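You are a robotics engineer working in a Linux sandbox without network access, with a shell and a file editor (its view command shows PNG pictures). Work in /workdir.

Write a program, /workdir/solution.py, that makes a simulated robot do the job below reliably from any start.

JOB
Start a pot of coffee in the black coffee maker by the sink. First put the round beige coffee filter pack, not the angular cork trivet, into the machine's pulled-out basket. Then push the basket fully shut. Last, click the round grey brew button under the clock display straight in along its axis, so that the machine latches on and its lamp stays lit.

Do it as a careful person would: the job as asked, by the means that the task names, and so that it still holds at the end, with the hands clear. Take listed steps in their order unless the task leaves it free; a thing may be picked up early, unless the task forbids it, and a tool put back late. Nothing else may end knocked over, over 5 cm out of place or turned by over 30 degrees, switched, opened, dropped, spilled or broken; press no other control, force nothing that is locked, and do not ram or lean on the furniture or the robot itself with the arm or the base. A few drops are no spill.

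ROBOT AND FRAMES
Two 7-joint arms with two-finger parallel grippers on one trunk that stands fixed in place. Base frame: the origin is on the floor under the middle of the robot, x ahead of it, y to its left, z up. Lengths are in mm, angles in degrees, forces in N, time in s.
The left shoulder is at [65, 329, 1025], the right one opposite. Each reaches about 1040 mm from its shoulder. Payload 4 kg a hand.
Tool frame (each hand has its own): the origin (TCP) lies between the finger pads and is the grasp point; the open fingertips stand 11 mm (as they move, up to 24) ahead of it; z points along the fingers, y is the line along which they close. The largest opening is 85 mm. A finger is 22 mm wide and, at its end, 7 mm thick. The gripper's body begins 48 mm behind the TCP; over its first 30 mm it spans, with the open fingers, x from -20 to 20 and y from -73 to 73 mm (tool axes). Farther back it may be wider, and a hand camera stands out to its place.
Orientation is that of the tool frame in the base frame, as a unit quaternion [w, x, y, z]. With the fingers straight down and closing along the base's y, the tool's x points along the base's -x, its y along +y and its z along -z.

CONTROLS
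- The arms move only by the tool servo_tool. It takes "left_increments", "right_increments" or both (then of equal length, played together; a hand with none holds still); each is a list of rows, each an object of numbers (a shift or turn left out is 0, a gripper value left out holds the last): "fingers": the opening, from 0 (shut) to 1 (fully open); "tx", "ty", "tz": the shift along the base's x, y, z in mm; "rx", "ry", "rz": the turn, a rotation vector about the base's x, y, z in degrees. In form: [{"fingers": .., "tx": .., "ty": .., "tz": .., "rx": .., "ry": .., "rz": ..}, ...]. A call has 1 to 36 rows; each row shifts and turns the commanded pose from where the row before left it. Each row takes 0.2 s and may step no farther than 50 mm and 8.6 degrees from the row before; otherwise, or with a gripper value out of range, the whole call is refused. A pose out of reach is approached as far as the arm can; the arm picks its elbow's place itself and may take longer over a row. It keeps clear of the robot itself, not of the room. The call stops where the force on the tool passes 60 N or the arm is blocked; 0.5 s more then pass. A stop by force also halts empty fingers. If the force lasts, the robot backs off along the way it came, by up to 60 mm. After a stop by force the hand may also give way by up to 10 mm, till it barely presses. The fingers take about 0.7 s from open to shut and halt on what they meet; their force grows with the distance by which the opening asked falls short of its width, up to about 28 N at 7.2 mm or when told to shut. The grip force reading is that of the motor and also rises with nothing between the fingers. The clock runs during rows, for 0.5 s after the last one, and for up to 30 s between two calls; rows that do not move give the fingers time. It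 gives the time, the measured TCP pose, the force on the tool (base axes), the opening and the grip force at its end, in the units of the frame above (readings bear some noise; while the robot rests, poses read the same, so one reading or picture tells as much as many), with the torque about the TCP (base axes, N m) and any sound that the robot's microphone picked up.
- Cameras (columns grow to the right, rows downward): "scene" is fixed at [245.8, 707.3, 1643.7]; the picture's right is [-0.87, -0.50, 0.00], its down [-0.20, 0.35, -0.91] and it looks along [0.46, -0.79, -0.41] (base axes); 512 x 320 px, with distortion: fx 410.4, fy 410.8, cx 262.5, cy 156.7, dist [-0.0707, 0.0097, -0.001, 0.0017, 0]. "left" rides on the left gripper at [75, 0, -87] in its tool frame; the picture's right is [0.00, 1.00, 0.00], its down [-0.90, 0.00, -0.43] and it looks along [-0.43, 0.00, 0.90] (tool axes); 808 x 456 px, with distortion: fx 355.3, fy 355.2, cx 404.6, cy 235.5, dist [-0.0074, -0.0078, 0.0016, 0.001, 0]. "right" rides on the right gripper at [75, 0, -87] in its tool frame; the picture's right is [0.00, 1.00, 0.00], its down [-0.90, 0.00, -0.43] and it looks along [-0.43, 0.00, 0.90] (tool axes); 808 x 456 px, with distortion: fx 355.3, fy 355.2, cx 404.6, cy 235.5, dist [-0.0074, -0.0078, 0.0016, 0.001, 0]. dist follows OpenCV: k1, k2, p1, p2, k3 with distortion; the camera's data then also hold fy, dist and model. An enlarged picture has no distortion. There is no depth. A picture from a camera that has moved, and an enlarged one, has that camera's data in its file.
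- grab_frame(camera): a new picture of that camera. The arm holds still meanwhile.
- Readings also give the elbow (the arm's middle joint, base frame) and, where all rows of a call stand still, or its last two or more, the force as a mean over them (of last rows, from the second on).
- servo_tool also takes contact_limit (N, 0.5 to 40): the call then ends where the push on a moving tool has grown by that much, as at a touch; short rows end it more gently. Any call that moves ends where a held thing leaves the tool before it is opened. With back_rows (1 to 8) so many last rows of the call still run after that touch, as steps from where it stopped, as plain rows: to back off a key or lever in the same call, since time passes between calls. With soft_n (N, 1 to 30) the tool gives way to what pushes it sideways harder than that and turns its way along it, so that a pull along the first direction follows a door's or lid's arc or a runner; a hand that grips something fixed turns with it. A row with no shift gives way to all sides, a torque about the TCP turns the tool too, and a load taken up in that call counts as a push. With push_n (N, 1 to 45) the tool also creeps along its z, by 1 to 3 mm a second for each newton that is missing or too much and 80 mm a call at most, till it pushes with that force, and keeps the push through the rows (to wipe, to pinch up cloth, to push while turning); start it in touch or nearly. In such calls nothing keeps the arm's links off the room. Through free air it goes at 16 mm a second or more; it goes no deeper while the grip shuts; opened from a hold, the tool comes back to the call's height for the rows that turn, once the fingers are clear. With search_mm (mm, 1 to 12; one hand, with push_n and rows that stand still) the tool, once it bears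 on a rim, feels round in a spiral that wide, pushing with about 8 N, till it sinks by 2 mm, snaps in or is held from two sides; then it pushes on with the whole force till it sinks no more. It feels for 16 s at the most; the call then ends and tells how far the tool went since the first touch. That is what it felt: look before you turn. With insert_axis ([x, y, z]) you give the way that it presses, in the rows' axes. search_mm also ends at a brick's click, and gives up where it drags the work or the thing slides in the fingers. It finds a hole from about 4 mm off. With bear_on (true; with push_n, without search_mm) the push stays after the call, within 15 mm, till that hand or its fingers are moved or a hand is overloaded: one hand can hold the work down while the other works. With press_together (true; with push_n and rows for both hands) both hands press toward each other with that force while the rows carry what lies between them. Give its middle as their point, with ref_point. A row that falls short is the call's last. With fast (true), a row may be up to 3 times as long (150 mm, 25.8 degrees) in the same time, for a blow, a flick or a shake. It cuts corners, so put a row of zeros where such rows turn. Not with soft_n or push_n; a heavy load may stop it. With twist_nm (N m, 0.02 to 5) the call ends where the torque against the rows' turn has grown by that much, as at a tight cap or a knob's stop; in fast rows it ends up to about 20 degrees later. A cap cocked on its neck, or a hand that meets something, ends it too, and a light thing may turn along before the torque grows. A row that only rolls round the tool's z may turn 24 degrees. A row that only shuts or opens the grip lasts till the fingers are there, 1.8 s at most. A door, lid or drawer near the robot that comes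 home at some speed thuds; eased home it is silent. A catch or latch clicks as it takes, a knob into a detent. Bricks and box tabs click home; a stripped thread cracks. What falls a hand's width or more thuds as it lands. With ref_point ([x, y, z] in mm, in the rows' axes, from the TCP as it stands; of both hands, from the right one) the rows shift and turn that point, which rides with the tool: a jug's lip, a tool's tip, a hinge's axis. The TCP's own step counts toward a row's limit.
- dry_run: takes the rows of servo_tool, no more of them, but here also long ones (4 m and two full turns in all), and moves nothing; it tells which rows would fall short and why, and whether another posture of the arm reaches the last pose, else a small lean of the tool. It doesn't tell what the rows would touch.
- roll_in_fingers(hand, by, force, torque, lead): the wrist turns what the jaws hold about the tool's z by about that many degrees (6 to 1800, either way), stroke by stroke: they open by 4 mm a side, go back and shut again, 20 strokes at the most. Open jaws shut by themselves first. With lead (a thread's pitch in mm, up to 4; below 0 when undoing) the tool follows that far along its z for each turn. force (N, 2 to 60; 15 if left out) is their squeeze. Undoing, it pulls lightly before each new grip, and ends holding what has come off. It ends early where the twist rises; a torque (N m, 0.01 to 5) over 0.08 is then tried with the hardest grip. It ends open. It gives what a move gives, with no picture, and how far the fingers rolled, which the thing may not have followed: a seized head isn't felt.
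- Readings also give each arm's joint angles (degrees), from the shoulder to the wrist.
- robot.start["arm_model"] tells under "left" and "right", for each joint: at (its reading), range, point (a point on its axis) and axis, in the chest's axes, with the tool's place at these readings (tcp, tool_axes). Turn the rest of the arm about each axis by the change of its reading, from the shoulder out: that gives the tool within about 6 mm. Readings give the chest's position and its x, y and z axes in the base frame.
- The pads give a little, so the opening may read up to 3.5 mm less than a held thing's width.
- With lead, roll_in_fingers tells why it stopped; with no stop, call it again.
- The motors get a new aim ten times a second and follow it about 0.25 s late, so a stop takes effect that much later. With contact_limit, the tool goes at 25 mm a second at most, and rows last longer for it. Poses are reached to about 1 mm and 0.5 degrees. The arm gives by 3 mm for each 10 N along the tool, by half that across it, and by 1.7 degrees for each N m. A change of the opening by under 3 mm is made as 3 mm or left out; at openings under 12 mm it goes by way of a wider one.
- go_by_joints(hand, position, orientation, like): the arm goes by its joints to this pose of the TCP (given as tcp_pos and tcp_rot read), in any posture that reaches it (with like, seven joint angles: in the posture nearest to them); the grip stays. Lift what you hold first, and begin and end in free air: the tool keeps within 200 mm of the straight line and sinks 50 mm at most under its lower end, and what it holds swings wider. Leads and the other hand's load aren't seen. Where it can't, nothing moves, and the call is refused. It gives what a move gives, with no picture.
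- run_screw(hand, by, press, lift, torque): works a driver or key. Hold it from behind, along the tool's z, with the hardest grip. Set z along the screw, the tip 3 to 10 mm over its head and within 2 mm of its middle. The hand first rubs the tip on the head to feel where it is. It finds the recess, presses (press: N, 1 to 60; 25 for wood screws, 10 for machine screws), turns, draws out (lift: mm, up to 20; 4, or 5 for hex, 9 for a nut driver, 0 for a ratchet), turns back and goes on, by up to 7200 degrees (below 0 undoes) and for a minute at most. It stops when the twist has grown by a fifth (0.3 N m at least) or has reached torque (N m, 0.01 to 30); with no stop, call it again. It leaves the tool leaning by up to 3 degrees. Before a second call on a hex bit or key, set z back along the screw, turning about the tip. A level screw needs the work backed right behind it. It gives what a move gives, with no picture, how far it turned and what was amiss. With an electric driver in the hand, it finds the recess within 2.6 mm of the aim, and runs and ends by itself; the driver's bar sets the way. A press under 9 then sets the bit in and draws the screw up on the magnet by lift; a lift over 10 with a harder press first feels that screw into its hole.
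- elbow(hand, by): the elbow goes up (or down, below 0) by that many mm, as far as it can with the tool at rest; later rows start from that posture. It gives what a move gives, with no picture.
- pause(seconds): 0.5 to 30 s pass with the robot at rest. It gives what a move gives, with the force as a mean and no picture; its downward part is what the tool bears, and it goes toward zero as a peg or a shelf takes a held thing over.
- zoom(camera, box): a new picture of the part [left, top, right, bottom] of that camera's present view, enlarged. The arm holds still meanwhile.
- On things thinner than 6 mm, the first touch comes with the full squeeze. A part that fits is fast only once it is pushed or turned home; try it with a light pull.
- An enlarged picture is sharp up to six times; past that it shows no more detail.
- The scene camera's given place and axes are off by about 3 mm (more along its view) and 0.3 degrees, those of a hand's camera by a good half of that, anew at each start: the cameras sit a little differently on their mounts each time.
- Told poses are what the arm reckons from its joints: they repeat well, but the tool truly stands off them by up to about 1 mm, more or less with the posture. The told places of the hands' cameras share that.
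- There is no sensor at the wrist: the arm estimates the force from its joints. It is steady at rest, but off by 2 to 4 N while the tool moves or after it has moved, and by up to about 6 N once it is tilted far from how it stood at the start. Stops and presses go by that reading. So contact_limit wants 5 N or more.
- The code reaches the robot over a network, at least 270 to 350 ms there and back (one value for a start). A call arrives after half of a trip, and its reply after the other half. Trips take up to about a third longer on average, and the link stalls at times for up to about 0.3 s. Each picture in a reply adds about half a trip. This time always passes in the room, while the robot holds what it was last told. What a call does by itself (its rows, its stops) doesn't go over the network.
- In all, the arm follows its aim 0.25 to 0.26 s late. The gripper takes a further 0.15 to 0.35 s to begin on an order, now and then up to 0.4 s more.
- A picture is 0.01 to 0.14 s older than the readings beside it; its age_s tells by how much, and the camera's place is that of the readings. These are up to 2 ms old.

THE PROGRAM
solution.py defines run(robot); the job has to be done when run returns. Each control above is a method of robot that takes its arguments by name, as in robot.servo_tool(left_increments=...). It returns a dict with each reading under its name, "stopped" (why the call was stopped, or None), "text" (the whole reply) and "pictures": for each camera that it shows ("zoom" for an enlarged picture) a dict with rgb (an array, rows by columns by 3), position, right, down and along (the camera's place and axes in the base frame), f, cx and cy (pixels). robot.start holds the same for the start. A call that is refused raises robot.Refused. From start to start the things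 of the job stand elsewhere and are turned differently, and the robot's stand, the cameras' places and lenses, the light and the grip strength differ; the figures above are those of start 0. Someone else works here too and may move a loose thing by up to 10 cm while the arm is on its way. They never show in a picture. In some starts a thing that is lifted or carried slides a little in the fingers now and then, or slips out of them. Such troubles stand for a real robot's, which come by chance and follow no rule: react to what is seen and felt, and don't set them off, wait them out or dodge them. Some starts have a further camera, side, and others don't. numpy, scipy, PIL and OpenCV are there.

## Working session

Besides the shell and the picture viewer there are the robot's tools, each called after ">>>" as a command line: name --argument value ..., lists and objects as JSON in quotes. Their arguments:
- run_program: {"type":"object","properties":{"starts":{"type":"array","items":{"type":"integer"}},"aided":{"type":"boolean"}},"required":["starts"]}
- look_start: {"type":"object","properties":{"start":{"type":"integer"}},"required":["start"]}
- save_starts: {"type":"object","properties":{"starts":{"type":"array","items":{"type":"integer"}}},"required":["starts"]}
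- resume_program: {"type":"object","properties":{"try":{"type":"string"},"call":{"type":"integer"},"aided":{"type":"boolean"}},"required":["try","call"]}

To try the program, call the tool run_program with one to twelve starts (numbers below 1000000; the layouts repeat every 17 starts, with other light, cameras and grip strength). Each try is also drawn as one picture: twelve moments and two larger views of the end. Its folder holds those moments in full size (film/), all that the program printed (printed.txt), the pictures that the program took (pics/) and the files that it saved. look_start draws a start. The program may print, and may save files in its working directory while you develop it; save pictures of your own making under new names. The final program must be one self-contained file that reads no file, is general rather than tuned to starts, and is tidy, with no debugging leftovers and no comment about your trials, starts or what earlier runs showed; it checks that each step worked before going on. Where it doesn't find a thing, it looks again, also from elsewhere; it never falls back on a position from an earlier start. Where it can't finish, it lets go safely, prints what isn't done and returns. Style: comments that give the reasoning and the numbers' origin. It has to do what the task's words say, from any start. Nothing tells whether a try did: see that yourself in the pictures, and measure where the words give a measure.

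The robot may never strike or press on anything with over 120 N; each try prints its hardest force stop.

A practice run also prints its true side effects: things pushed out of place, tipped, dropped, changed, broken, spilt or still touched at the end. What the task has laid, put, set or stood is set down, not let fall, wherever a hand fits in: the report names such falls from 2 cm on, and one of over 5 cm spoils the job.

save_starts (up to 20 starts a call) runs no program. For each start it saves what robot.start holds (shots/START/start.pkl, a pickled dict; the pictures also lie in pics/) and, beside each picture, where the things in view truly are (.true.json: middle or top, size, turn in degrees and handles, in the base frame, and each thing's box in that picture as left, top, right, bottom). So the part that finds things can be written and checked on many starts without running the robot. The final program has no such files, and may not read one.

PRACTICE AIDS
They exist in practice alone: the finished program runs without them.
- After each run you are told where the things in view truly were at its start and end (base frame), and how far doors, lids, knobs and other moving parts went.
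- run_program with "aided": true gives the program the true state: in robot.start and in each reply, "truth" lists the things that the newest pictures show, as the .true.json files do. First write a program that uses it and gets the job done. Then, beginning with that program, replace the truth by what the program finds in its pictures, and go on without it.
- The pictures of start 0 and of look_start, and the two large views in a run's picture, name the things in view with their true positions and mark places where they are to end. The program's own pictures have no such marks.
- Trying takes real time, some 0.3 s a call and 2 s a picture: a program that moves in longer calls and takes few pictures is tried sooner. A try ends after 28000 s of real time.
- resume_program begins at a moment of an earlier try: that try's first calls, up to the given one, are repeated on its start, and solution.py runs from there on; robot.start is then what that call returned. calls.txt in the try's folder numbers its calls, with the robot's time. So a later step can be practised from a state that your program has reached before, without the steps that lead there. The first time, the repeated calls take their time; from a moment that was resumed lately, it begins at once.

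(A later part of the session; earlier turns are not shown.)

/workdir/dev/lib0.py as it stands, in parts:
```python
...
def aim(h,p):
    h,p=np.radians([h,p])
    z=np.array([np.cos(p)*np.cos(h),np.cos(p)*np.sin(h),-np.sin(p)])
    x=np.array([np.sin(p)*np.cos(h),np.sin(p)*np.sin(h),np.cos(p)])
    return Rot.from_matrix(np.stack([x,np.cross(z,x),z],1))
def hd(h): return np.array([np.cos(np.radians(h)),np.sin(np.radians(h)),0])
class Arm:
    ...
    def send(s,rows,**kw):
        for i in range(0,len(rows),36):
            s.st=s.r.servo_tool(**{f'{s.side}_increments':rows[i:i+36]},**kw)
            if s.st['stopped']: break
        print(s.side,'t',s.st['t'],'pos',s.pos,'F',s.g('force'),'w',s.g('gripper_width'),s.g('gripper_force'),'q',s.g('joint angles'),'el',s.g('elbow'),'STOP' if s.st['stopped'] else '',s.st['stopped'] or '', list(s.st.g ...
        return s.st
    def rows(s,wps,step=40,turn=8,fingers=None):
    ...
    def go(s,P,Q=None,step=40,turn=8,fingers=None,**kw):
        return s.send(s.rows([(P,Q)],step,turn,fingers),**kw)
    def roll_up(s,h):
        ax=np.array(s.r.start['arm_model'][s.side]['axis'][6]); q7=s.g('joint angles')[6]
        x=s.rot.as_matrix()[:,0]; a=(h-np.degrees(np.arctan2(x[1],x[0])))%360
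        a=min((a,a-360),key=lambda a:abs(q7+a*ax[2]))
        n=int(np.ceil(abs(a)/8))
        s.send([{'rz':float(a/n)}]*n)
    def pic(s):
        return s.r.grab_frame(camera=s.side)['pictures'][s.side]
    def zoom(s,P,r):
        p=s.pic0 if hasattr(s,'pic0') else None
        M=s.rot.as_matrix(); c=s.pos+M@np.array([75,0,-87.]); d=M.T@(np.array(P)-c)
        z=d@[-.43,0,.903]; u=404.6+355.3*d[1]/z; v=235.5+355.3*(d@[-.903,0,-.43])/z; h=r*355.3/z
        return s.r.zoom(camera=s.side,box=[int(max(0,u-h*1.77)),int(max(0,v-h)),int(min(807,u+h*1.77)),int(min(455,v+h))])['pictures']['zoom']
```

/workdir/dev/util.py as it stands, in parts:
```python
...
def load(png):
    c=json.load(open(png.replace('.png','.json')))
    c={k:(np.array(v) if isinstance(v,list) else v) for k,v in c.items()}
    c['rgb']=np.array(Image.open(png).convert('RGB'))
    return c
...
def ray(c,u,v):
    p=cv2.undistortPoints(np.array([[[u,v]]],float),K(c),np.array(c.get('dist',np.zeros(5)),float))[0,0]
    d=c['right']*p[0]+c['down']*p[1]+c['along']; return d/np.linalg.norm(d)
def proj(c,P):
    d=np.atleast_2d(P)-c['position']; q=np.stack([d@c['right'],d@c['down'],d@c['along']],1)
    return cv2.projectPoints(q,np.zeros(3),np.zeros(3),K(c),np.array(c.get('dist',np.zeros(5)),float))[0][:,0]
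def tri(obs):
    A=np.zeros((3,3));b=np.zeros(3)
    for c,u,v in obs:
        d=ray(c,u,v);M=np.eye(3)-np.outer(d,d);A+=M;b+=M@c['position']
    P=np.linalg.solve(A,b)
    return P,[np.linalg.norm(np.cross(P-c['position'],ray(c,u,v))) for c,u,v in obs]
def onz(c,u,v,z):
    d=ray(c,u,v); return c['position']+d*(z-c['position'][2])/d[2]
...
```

View /workdir/dev/a.png

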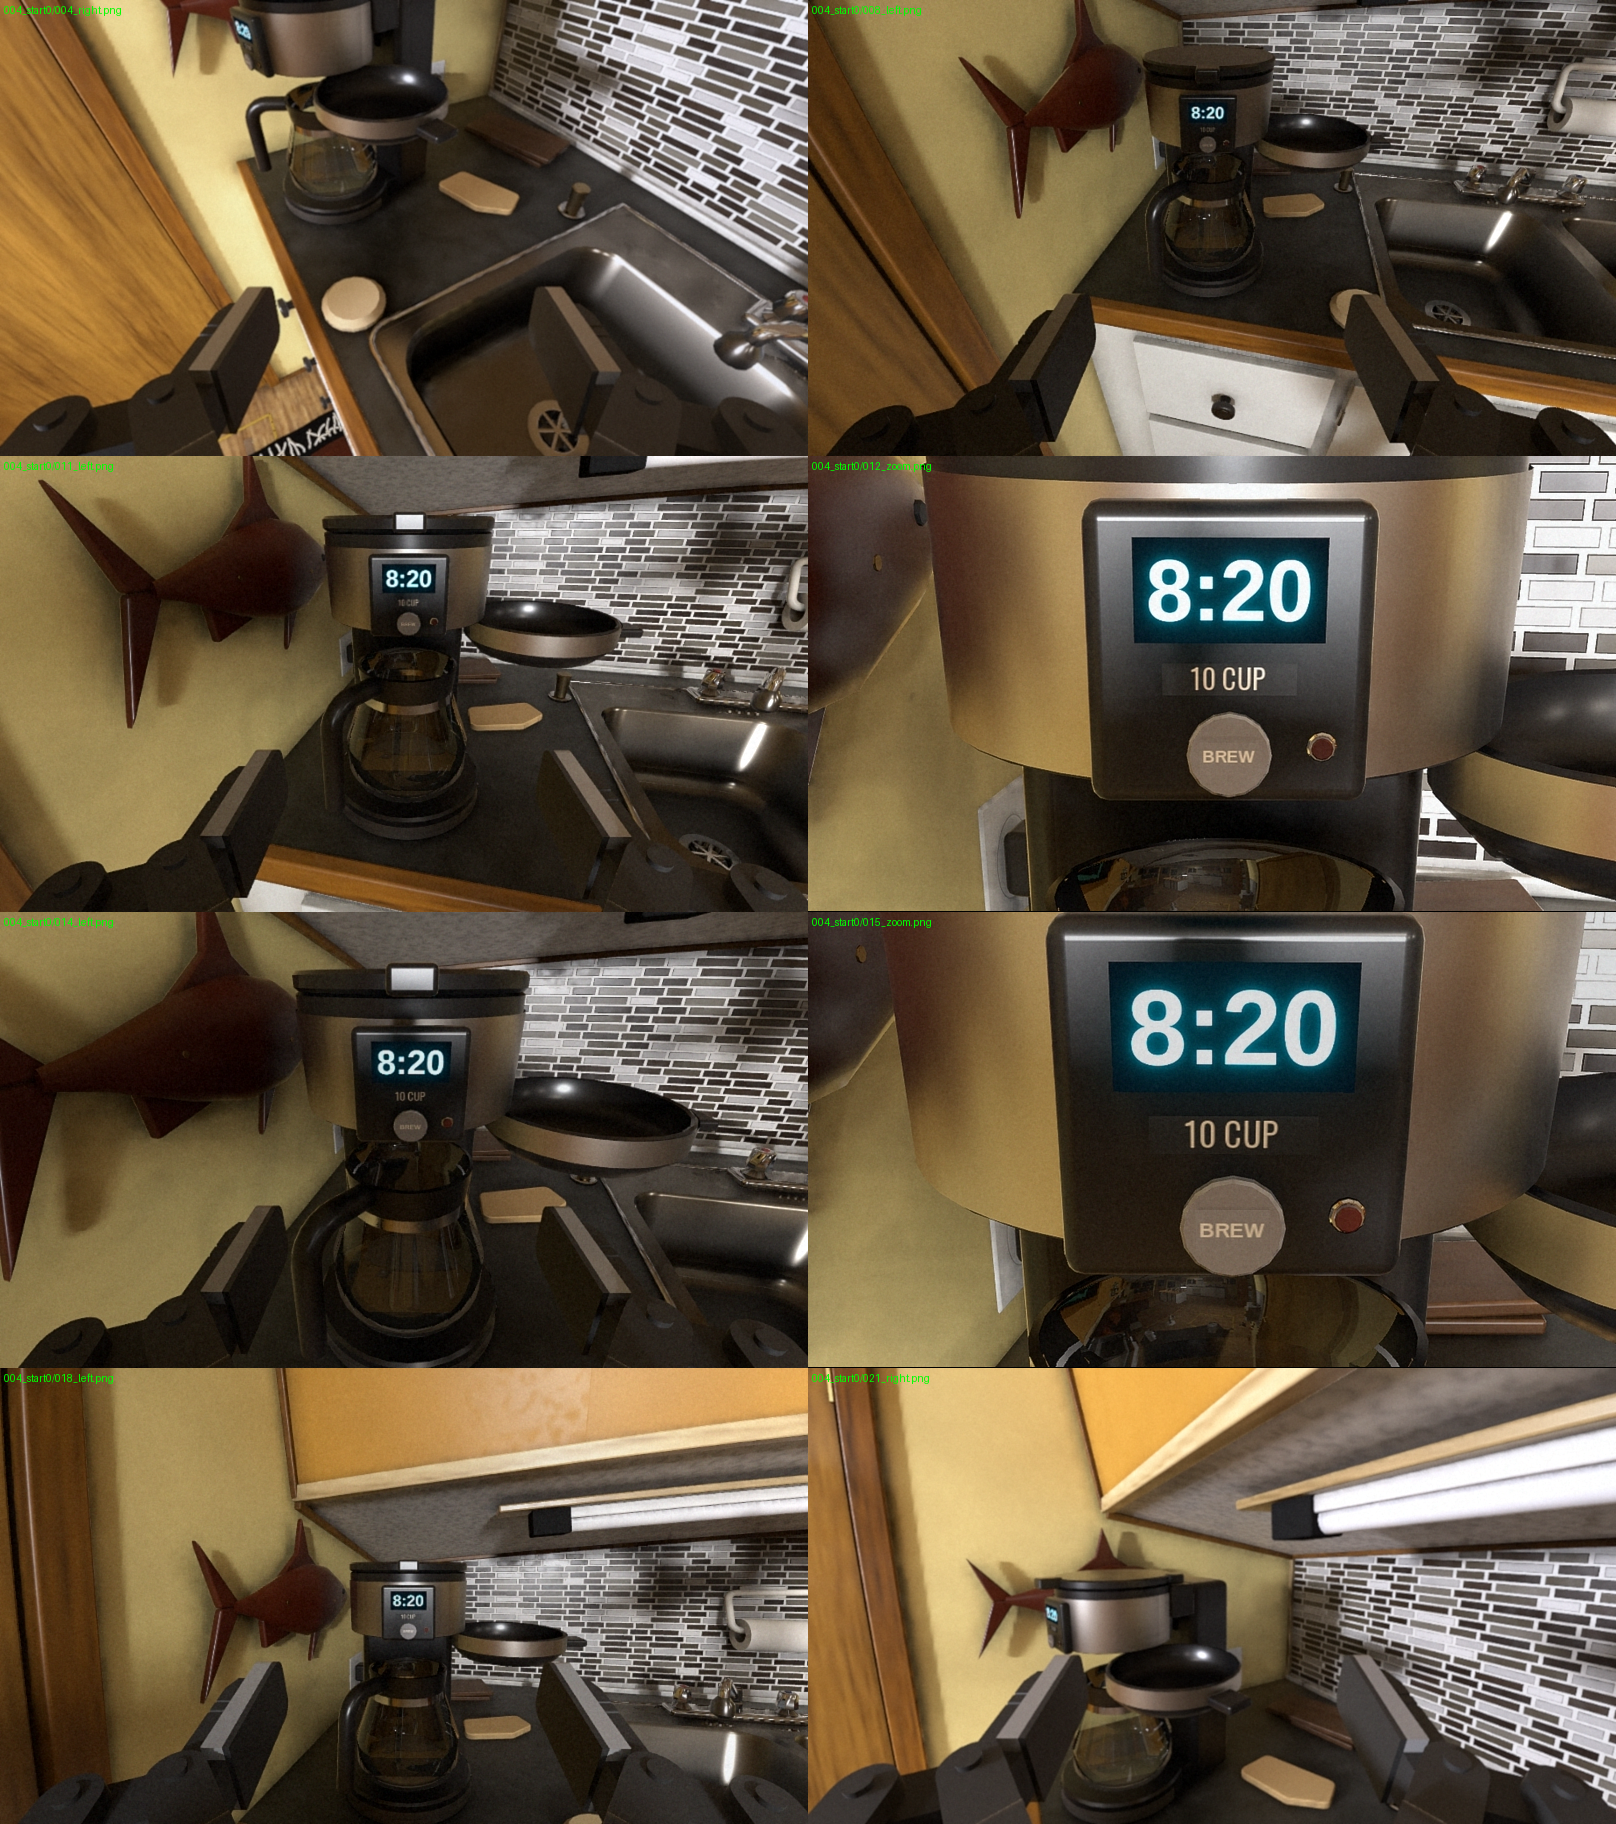

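View /workdir/dev/b.png

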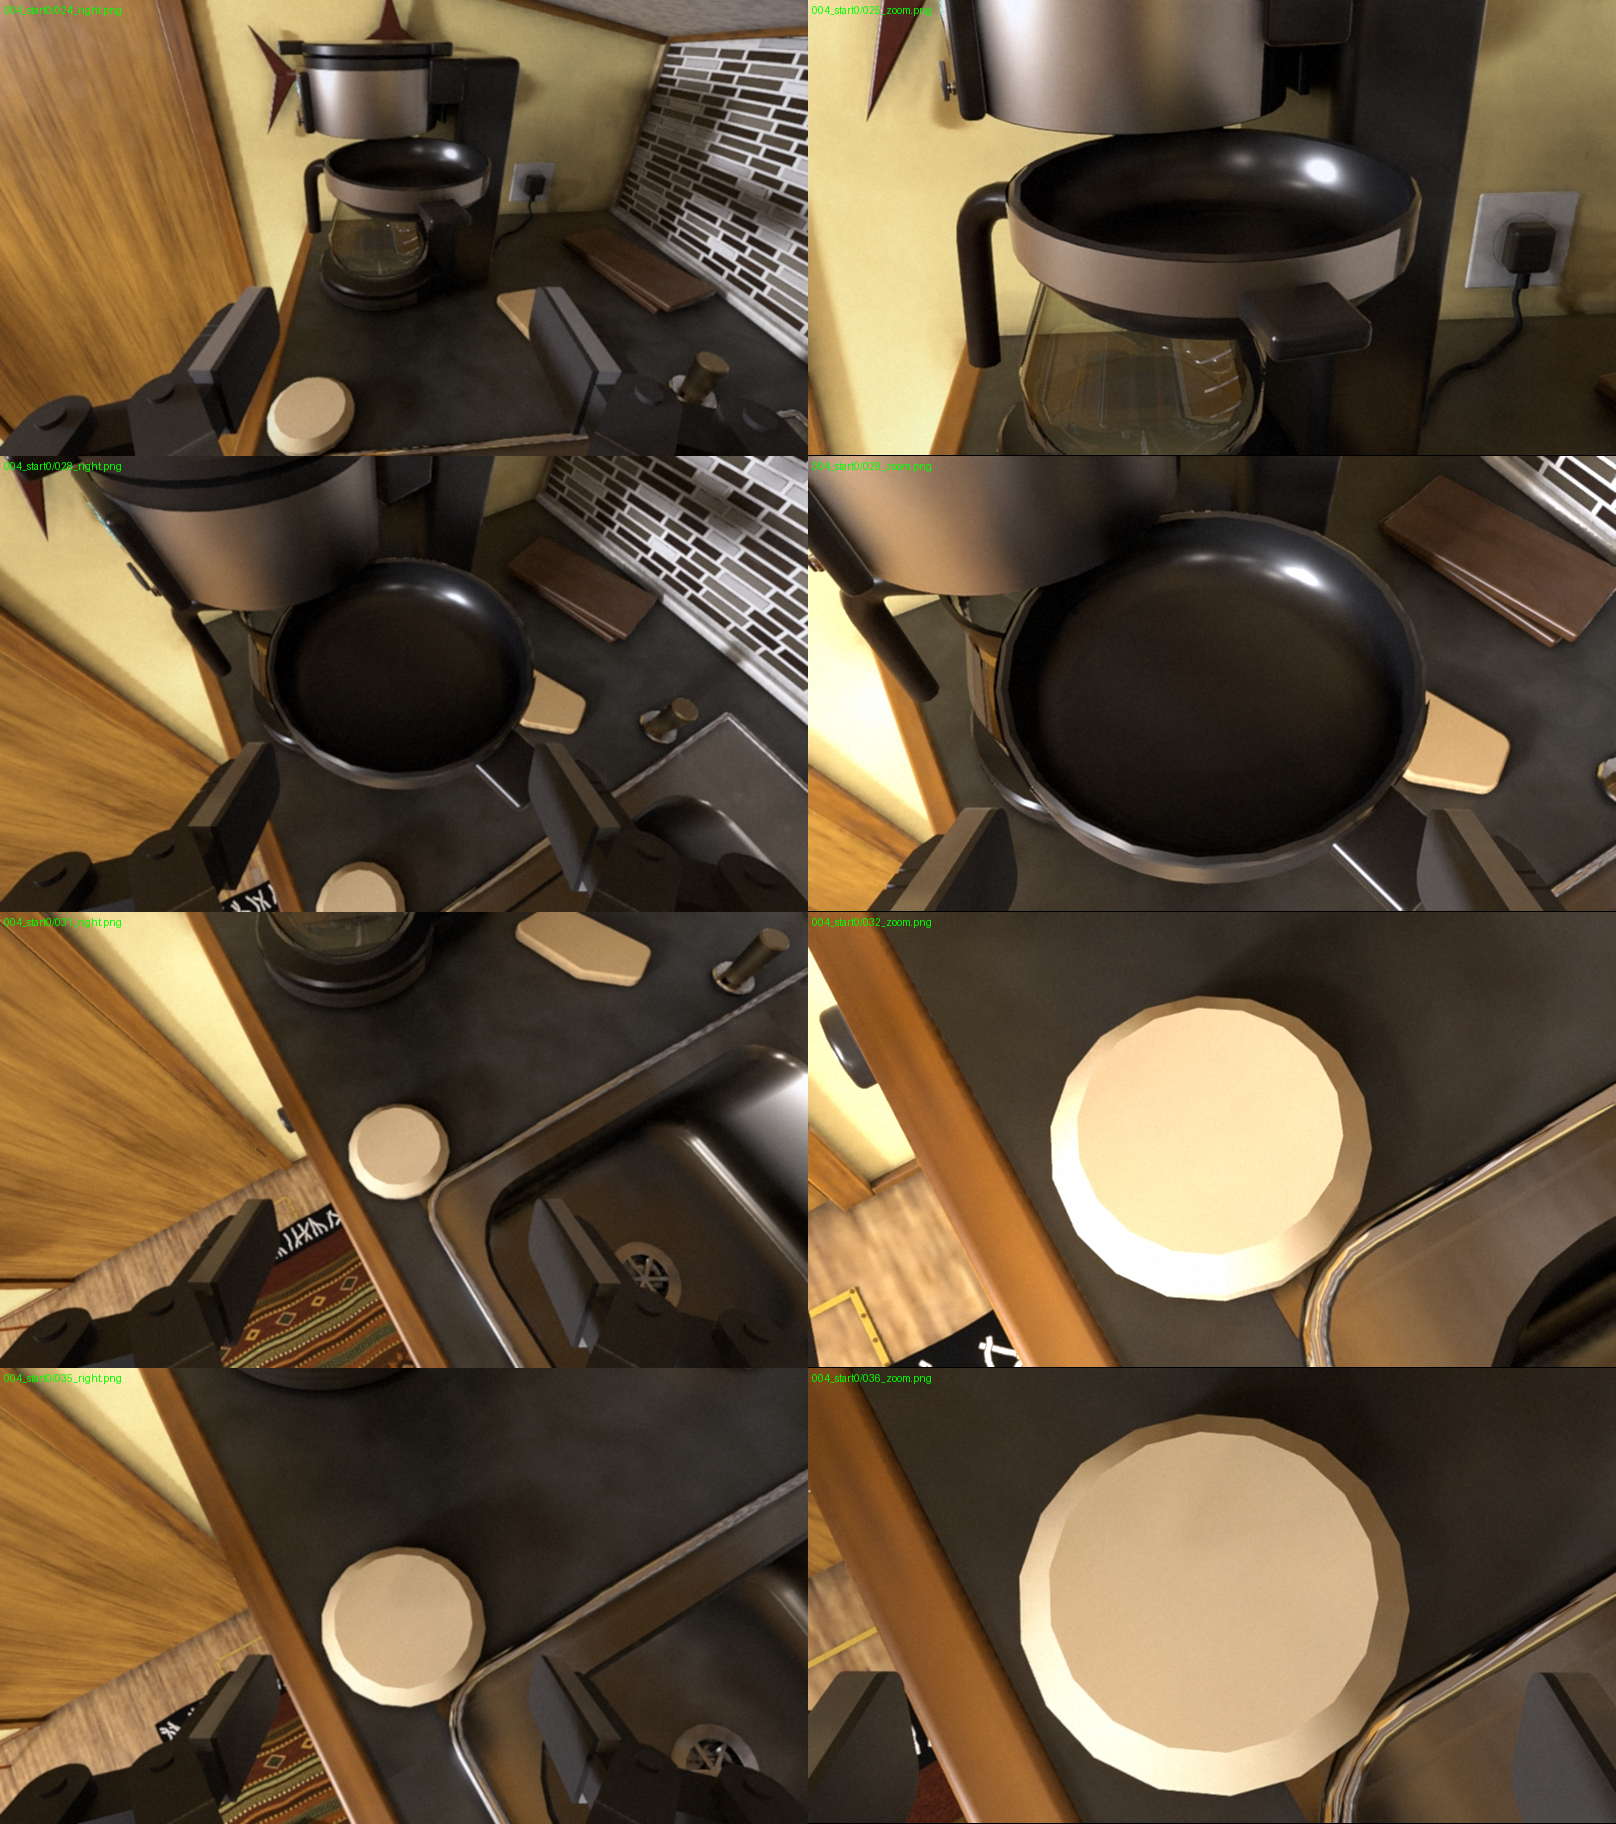

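```bash
cd /workdir; cat > dev/m1.py <<'E'
import sys; sys.path.insert(0,'dev')
from util import *
np.set_printoptions(precision=1,suppress=True)
D='runs/004_start0/pics/'
def outline(c):
    g=c['rgb'].astype(np.float32); m=((g[...,0]>70)&(g[...,2]>38)).astype(np.uint8)
    return m
# pack: hand-picked outer and top vertices in the two enlargements
c=load(D+'036_zoom.png')
outer=[(1204,1414),(1262,1419),(1320,1443),(1368,1486),(1399,1544),(1409,1608),(1397,1674),(1360,1733),(1302,1775),(1231,1795),(1158,1789),(1093,1757),(1045,1704),(1021,1641),(1020,1574),(1041,1514),(1082,1464),(1139,1429)]
top=[(1202,1432),(1258,1438),(1310,1463),(1350,1503),(1373,1550),(1378,1597),(1367,1649),(1336,1699),(1288,1735),(1226,1752),(1166,1745),(1112,1720),(1071,1676),(1051,1620),(1049,1570),(1068,1518),(1103,1477),(1150,1446)]
for pts,z in ((outer,931),(top,941)):
    P=np.array([onz(c,u-808,v-1368,z) for u,v in pts]); m=P.mean(0); print(m)
    d=P-m; print(np.c_[np.degrees(np.arctan2(d[:,1],d[:,0])),np.hypot(d[:,0],d[:,1])].T)
a=load(D+'012_zoom.png');b=load(D+'015_zoom.png');r=load(D+'025_zoom.png');t=load(D+'029_zoom.png')
B=np.array([831,66.5,1169]);ax=np.array([np.cos(np.radians(-33)),np.sin(np.radians(-33)),0]);lat=np.cross([0,0,1],ax)
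def M(P): d=P-B; return np.array([d@ax,d@lat,d[2]])
for nm,p,q in (('button',(1229,754),(1232,1226)),('lamp',(1322,747),(1347,1217)),('dTL',(1132,538),(1109,963)),('dTR',(1329,538),(1361,963)),('dBL',(1135,642),(1114,1092)),('dBR',(1326,643),(1355,1092)),('bl',(1187,754),(1180,1226)),('br',(1271,754),(1285,1226))):
    P,e=tri([(a,p[0]-808,p[1]-456),(b,q[0]-808,q[1]-912)]); print(nm,P,M(P),np.array(e))
print('side button',M(tri([(b,1232-808,1226-912),(r,943-808,80)])[0]),tri([(b,1232-808,1226-912),(r,943-808,80)])[1])
l=load(D+'018_left.png');rr=load(D+'021_right.png')
e=np.array([1,-1,0])/2**.5; n=np.array([1,1,0])/2**.5
for nm,p,q in (('cab',(294,1498),(1103,1515)),('strip',(500,1510),(1237,1507)),('lampbox',(529,1535),(1272,1536))):
    P,er=tri([(l,p[0],p[1]-1368),(rr,q[0]-808,q[1]-1368)]); print(nm,P,P@e,P@n,np.array(er))
for u,v in ((500,1470),(800,1432)):
    P=onz(l,u,v-1368,1347);print(P,P@e,P@n)
E
python3 dev/m1.py
```

```text
[ 688.6 -102.2  931. ]
[[  18.6    0.3  -19.4  -39.4  -59.6  -79.2  -99.  -119.  -139.3 -159.9
   179.7  159.5  139.3  119.8   99.9   80.6   60.7   39.7]
 [  42.5   42.7   42.9   43.    42.9   43.    43.3   43.3   43.1   43.1
    43.3   43.5   43.5   43.3   43.2   43.    42.6   42.4]]
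[ 688.3 -102.2  941. ]
[[  20.    -0.8  -22.1  -43.   -62.   -79.   -97.9 -118.4 -139.  -160.8
   178.9  158.9  138.5  117.9  100.3   80.5   60.8   39.9]
 [  34.3   34.1   34.1   34.2   34.4   34.2   34.1   34.1   34.1   34.1
    34.1   34.6   34.8   34.6   34.8   34.4   33.8   33.9]]
button [ 827.1   65.9 1169.7] [-2.9 -2.6  0.7] [0.1 0.1]
lamp [ 817.6   47.3 1170.7] [ -0.8 -23.5   1.7] [0.2 0.2]
dTL [ 838.7   82.7 1215.3] [-2.3 17.8 46.3] [0. 0.]
dTR [ 818.4   46.7 1215. ] [  0.3 -23.5  46. ] [0.1 0.1]
dBL [ 837.7   83.2 1194.2] [-3.4 17.6 25.2] [0. 0.]
dBR [ 818.3   46.5 1193.4] [  0.3 -23.7  24.4] [0.1 0.1]
bl [ 832.    73.9 1169.7] [-3.2  6.7  0.7] [0.1 0.1]
br [ 822.2   57.8 1169.6] [ -2.6 -12.1   0.6] [0.1 0.1]
side button [-0.4 -2.3  1. ] [np.float64(1.2955935852479947), np.float64(1.2955935852480451)]
cab [1062.9  125.8 1346.5] 662.6899379612953 840.5326127690398 [4. 4.]
strip [ 900.8 -160.6 1335.9] 750.5725494510456 523.3909056704796 [0.9 0.9]
lampbox [ 878.7 -206.4 1298.6] 767.2513582570892 475.40878051934067 [3. 3.]
[ 767.7  -14.  1347. ] 552.715018631827 532.9661543609138
[ 558.4 -119.4 1347. ] 479.30527531515065 310.45707283236834
```

```bash
cd /workdir; cat > dev/m2.py <<'E'
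import sys; sys.path.insert(0,'dev')
from util import *
from scipy.optimize import least_squares
np.set_printoptions(precision=1,suppress=True)
D='runs/004_start0/pics/'
e=np.array([1,-1,0])/2**.5; n=np.array([1,1,0])/2**.5
# cabinet edge as the meeting line of view planes
l=load(D+'018_left.png');rr=load(D+'021_right.png');a=load('runs/003_start0/pics/003_zoom.png')
N=np.cross(ray(a,86,77.5),ray(a,480,24))
for c,pts in ((l,((300,1497-1368),(500,1470-1368),(800,1432-1368))),(rr,((1110-808,1512-1368),(1200-808,1452-1368),(1320-808,1372-1368)))):
    for u,v in pts:
        d=ray(c,u,v); P=c['position']+d*((a['position']-c['position'])@N)/(d@N); print(P,round(P@e),round(P@n))
r=load(D+'025_zoom.png');t=load(D+'029_zoom.png')
def fit(sets,nm):
    def f(x): return np.array([np.hypot(*(onz(c,u,v,x[2])[:2]-x[:2]))-x[3] for c,u,v in sets])
    s=least_squares(f,[834,-102,1145,68]);print(nm,s.x,np.abs(s.fun).max())
fit([(r,u-808,v) for u,v in ((1008,205),(1060,243),(1130,258),(1215,263),(1300,256),(1380,238),(1420,200),(1390,160),(1320,138),(1080,148))]+[(t,u-808,v-456) for u,v in ((997,690),(1020,770),(1100,843),(1210,868),(1330,838),(1410,760),(1427,680),(1400,590),(1310,525),(1220,510))],'rim outer')
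import cv2
def draw(c,circles,out):
    im=cv2.resize(np.clip((c['rgb']/255.)**.6*255,0,255).astype(np.uint8),None,fx=1,fy=1)
    for (x,y,z,R),col in circles:
        a=np.radians(np.arange(0,360,4)); p=proj(c,np.c_[x+R*np.cos(a),y+R*np.sin(a),np.full(len(a),z)])
        for q in p: cv2.circle(im,(int(round(q[0])),int(round(q[1]))),1,col,-1)
    return im
cs=[((834,-102,1146,68),(255,0,0)),((834,-102,1124,46),(0,255,0)),((834,-102,1132,68),(0,0,255)),((910,15.5,1160,72),(255,0,255))]
Image.fromarray(np.vstack([np.hstack([draw(r,cs,0),draw(t,cs,0)]),np.hstack([draw(load(D+'014_left.png'),cs,0),draw(load(D+'012_zoom.png'),cs,0)])])).save('dev/a.png')
for nm,p,q in (('tab far-left top',(1242,295),(1335,846)),('tab right root',(1328,283),(1397,788))):
    P,er=tri([(r,p[0]-808,p[1]),(t,q[0]-808,q[1]-456)]); print(nm,P,np.array(er))
E
python3 dev/m2.py
```

```text
[1051.1  120.1 1350.8] 658 828
[ 834.6  -86.6 1372.7] 651 529
[ 591.5 -314.  1398. ] 640 196
[1057.1  106.4 1347.1] 672 823
[ 782.7 -149.5 1375.8] 659 448
[ 675.2 -249.2 1387.2] 654 301
rim outer [ 835.2 -101.5 1154.1   79.2] 3.057605429757288Traceback (most recent call last):
  File "/workdir/dev/m2.py", line 26, in <module>
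    Image.fromarray(np.vstack([np.hstack([draw(r,cs,0),draw(t,cs,0)]),np.hstack([draw(load(D+'014_left.png'),cs,0),draw(load(D+'012_zoom.png'),cs,0)])])).save('dev/a.png')
                                                                      ~~~~~~~~~^^^^^^^^^^^^^^^^^^^^^^^^^^^^^^^^^^^^^^^^^^^^^^^^^^^^^^^^^^^^^^^^^^^^^^^
    return _nx.concatenate(arrs, 1, dtype=dtype, casting=casting)
           ~~~~~~~~~~~~~~~^^^^^^^^^^^^^^^^^^^^^^^^^^^^^^^^^^^^^^^
ValueError: all the input array dimensions except for the concatenation axis must match exactly, but along dimension 0, the array at index 0 has size 456 and the array at index 1 has size 455
```

View /workdir/dev/a.png

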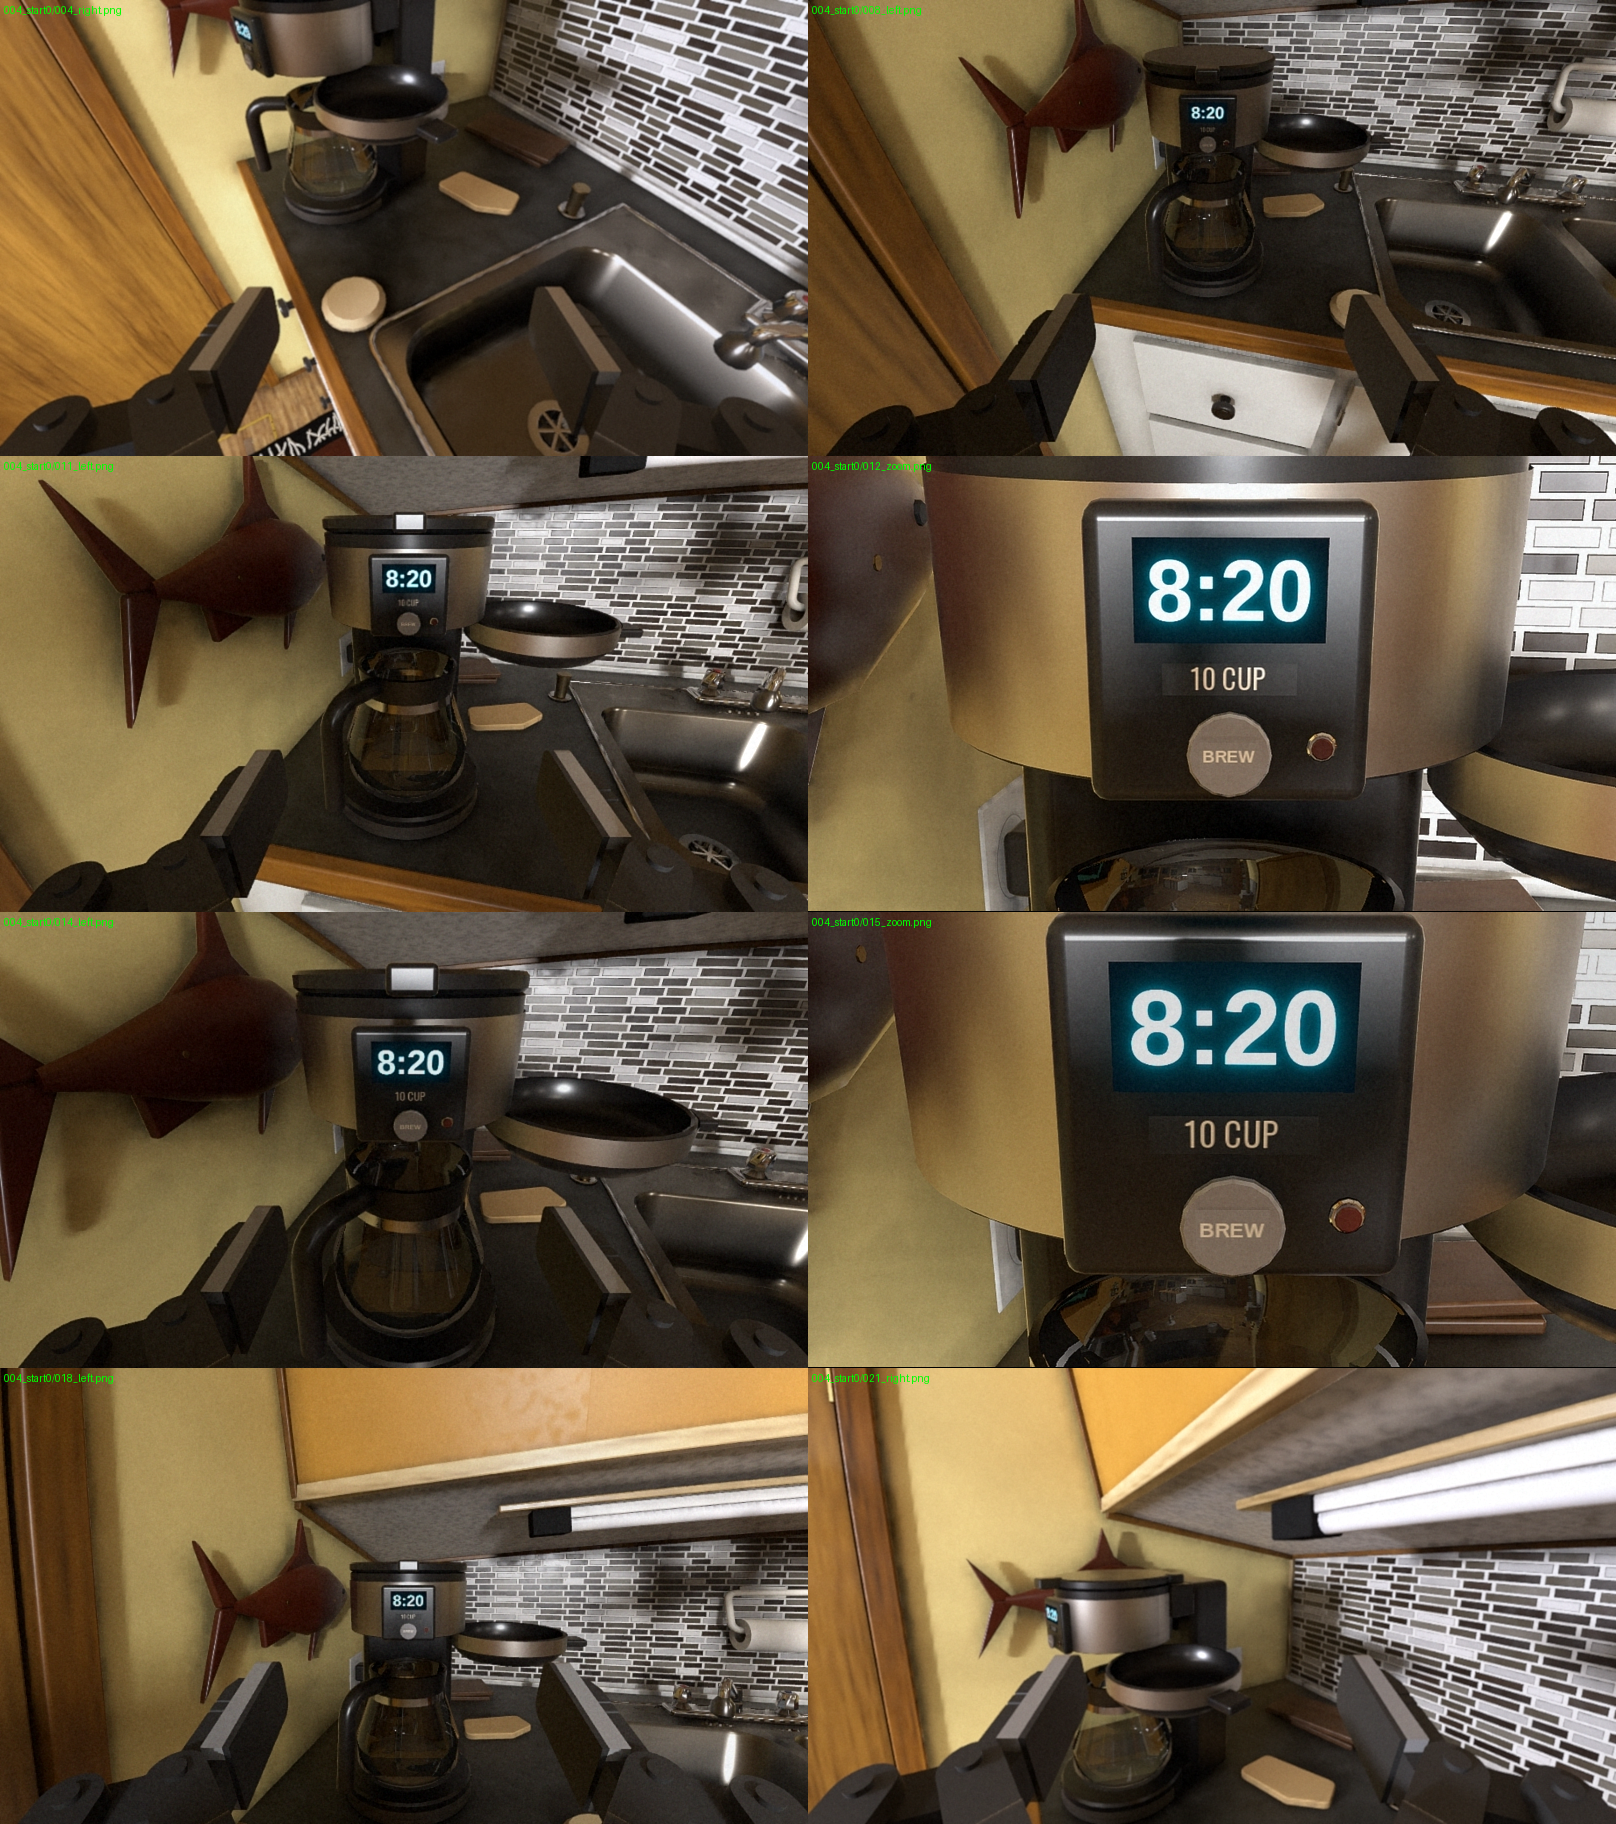

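```bash
cd /workdir; cat >> dev/util.py <<'E'
def circ(x,y,z,R,step=4):
    a=np.radians(np.arange(0,360,step)); return np.c_[x+R*np.cos(a),y+R*np.sin(a),np.full(len(a),z)]
def overlay(c,sets,gamma=.7):
    im=np.ascontiguousarray(np.clip((c['rgb']/255.)**gamma*255,0,255).astype(np.uint8))
    for P,col in sets:
        for q in proj(c,P):
            if abs(q).max()<5000: cv2.circle(im,(int(round(q[0])),int(round(q[1]))),1,col,-1)
    return im
def grid(ims,out,cols=2,scale=1):
    ims=[cv2.resize(i,None,fx=scale,fy=scale,interpolation=cv2.INTER_AREA) if scale!=1 else i for i in ims]
    h=max(i.shape[0] for i in ims);w=max(i.shape[1] for i in ims);rows=-(-len(ims)//cols)
    W=np.zeros((h*rows,w*cols,3),np.uint8)
    for k,i in enumerate(ims):
        if i.ndim==2: i=np.dstack([i]*3)
        W[k//cols*h:k//cols*h+i.shape[0],k%cols*w:k%cols*w+i.shape[1]]=i
    Image.fromarray(W).save(out)
E
cat > dev/m2.py <<'E'
import sys; sys.path.insert(0,'dev')
from util import *
D='runs/004_start0/pics/'
np.set_printoptions(precision=1,suppress=True)
cs=[(circ(834,-102,1154,79),(255,0,0)),(circ(834,-102,1124,50),(0,255,0)),(circ(834,-102,1135,79),(0,100,255)),(circ(910,15.5,1162,78),(255,0,255))]
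grid([overlay(load(D+f),cs) for f in ('025_zoom.png','029_zoom.png','014_left.png','018_left.png')],'dev/a.png')
r=load(D+'025_zoom.png');t=load(D+'029_zoom.png');l=load(D+'011_left.png')
s=np.array([np.cos(np.radians(-123)),np.sin(np.radians(-123)),0]);f=np.cross([0,0,1],s);C=np.array([834,-102,0])
for z in (1140,1143,1146):
  for nm,p in (('rootL',(1242,295)),('rootR',(1328,283)),('endL',(1272,337)),('endR',(1370,322))):
    P=onz(r,p[0]-808,p[1],z)-C; print(z,nm,round(P@s,1),round(P@f,1))
  for nm,p in (('rootL',(1335,846)),('rootR',(1397,788))):
    P=onz(t,p[0]-808,p[1]-456,z)-C; print(z,' top',nm,round(P@s,1),round(P@f,1))
P=tri([(l,641,633-456),(r,1272-808,348)]);print(P,(P[0]-C)@s,(P[0]-C)@f)
E
python3 dev/m2.py
```

```text
1140 rootL 69.9 -12.8
1140 rootR 69.3 17.8
1140 endL 100.2 -13.7
1140 endR 99.6 18.5
1140  top rootL 77.4 -14.0
1140  top rootR 77.6 17.9
1143 rootL 76.0 -14.9
1143 rootR 75.3 15.0
1143 endL 105.5 -15.8
1143 endR 104.9 15.6
1143  top rootL 77.7 -15.1
1143  top rootR 77.9 16.3
1146 rootL 82.0 -17.0
1146 rootR 81.4 12.1
1146 endL 110.8 -17.9
1146 endR 110.2 12.7
1146  top rootL 77.9 -16.2
1146  top rootR 78.2 14.7
(array([ 760.4, -183.7, 1140.2]), [np.float64(0.9261052884221125), np.float64(0.9261052884220201)]) 108.58954886959995 -17.198971560604708
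```

View /workdir/dev/a.png

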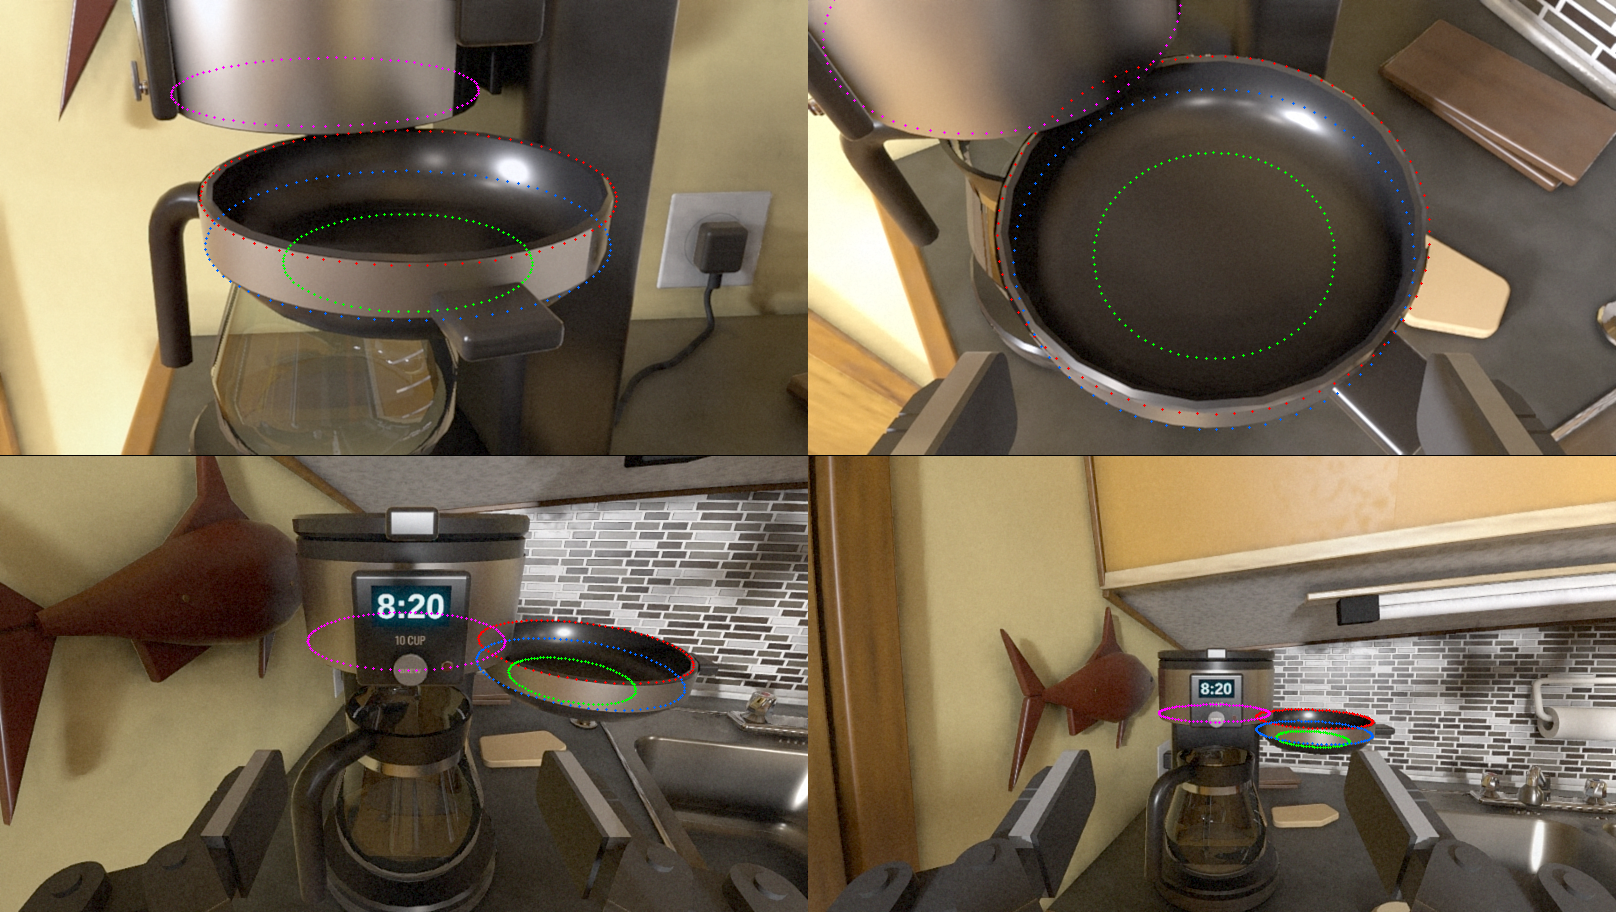

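```bash
cd /workdir; cat dev/lib0.py > solution.py; cat >> solution.py <<'E'
def extra(st):
    print('   ',[l for l in st['text'].split('\n') if not l.startswith(('left_','right_','chest','t:'))])
def run(robot):
    L=Arm(robot,'left');R=Arm(robot,'right')
    t={o['name']:o for o in robot.start['truth']}
    off=np.array(t['toilet door']['pivot'])-[819,375,0]
    B=np.array([831,66.5,1169.])+off; C=np.array([834,-102,1124.])+off; P=np.array(t['coffee filter pack']['centre'])
    R.roll_up(10); L.roll_up(-30)
    L.go([500,230,1150],aim(-45,0))
    L.go(P-hd(-70)*220+[0,0,-10],aim(-70,0)); L.zoom(P,40)
    Q=aim(10,48); G=np.r_[P[:2],939.5]
    R.go(G+[-120,-20,150],Q); R.go(G+[-30,-5,60],Q); R.pic()
    R.go(G+[0,0,25],Q,step=15); R.go(G+[0,0,25],Q); R.pic(); L.zoom(P,50)
    extra(R.go(G+[0,0,-6],Q,step=1.0,contact_limit=5)); R.pic(); L.zoom(P,50)
    R.go(R.pos+[0,0,2],Q)
    extra(R.send([{'fingers':0.8}])); R.pic()
    extra(R.go(R.pos+[0,0,30],Q,step=10)); R.pic(); L.zoom(P+[0,0,30],50)
    L.go(B-hd(-33)*200,aim(-33,0))
    col=C-hd(0)*145
    R.send(R.rows([(np.r_[col[:2],1000],Q),(np.r_[col[:2],1190],Q),(np.r_[C[:2],1190],Q)],step=25)); R.pic(); L.zoom(C,90)
    R.go(np.r_[C[:2],1160],Q,step=10)
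    extra(R.go(np.r_[C[:2],1130],Q,step=1.0,contact_limit=5)); R.pic(); L.zoom(C,90)
    R.go(R.pos+[0,0,1],Q)
    extra(R.send([{'fingers':1}]))
    R.go(np.r_[C[:2],1195],Q,step=8); R.pic()
    R.go(np.r_[C[:2],1215]-hd(10)*110,Q); R.pic()
    s=hd(57); T=C-s*107+[0,0,15]; Q=aim(50,10); tip=Q.apply([0,0,24])
    R.go(T-s*60-tip+[0,0,70],Q,fingers=0); R.go(T-s*15-tip,Q,step=20); R.pic(); L.zoom(C,110)
    extra(R.go(T+s*8-tip,Q,step=2,contact_limit=5))
    for k in range(5):
        extra(R.go(T+s*(30+25*k)-tip,Q,step=5,contact_limit=15))
    R.pic(); L.zoom(C+s*100,110)
    for k in range(5):
        extra(R.go(T+s*(134+2.5*k)-tip,Q,step=1,contact_limit=15))
        if np.linalg.norm(R.g('force'))>25: break
    R.pic(); L.zoom(C+s*100,110)
    R.go(T-tip,Q); R.pic()
    Q=aim(-33,0); a=hd(-33)
    L.go(B-a*(24+40),Q,fingers=0); L.go(B-a*(24+8),Q,step=10); L.pic(); R.zoom(B,40)
    for k in range(8):
        st=L.go(B-a*(24+2-1.5*k),Q,step=1); extra(st)
        if abs(np.array(L.g('force'))@a)>20: break
    L.pic(); R.zoom(B,40)
    extra(L.go(B-a*(24+80),Q,step=20)); L.zoom(B+[0,0,15],40); L.pic()
E
```

```text
(no output)
```

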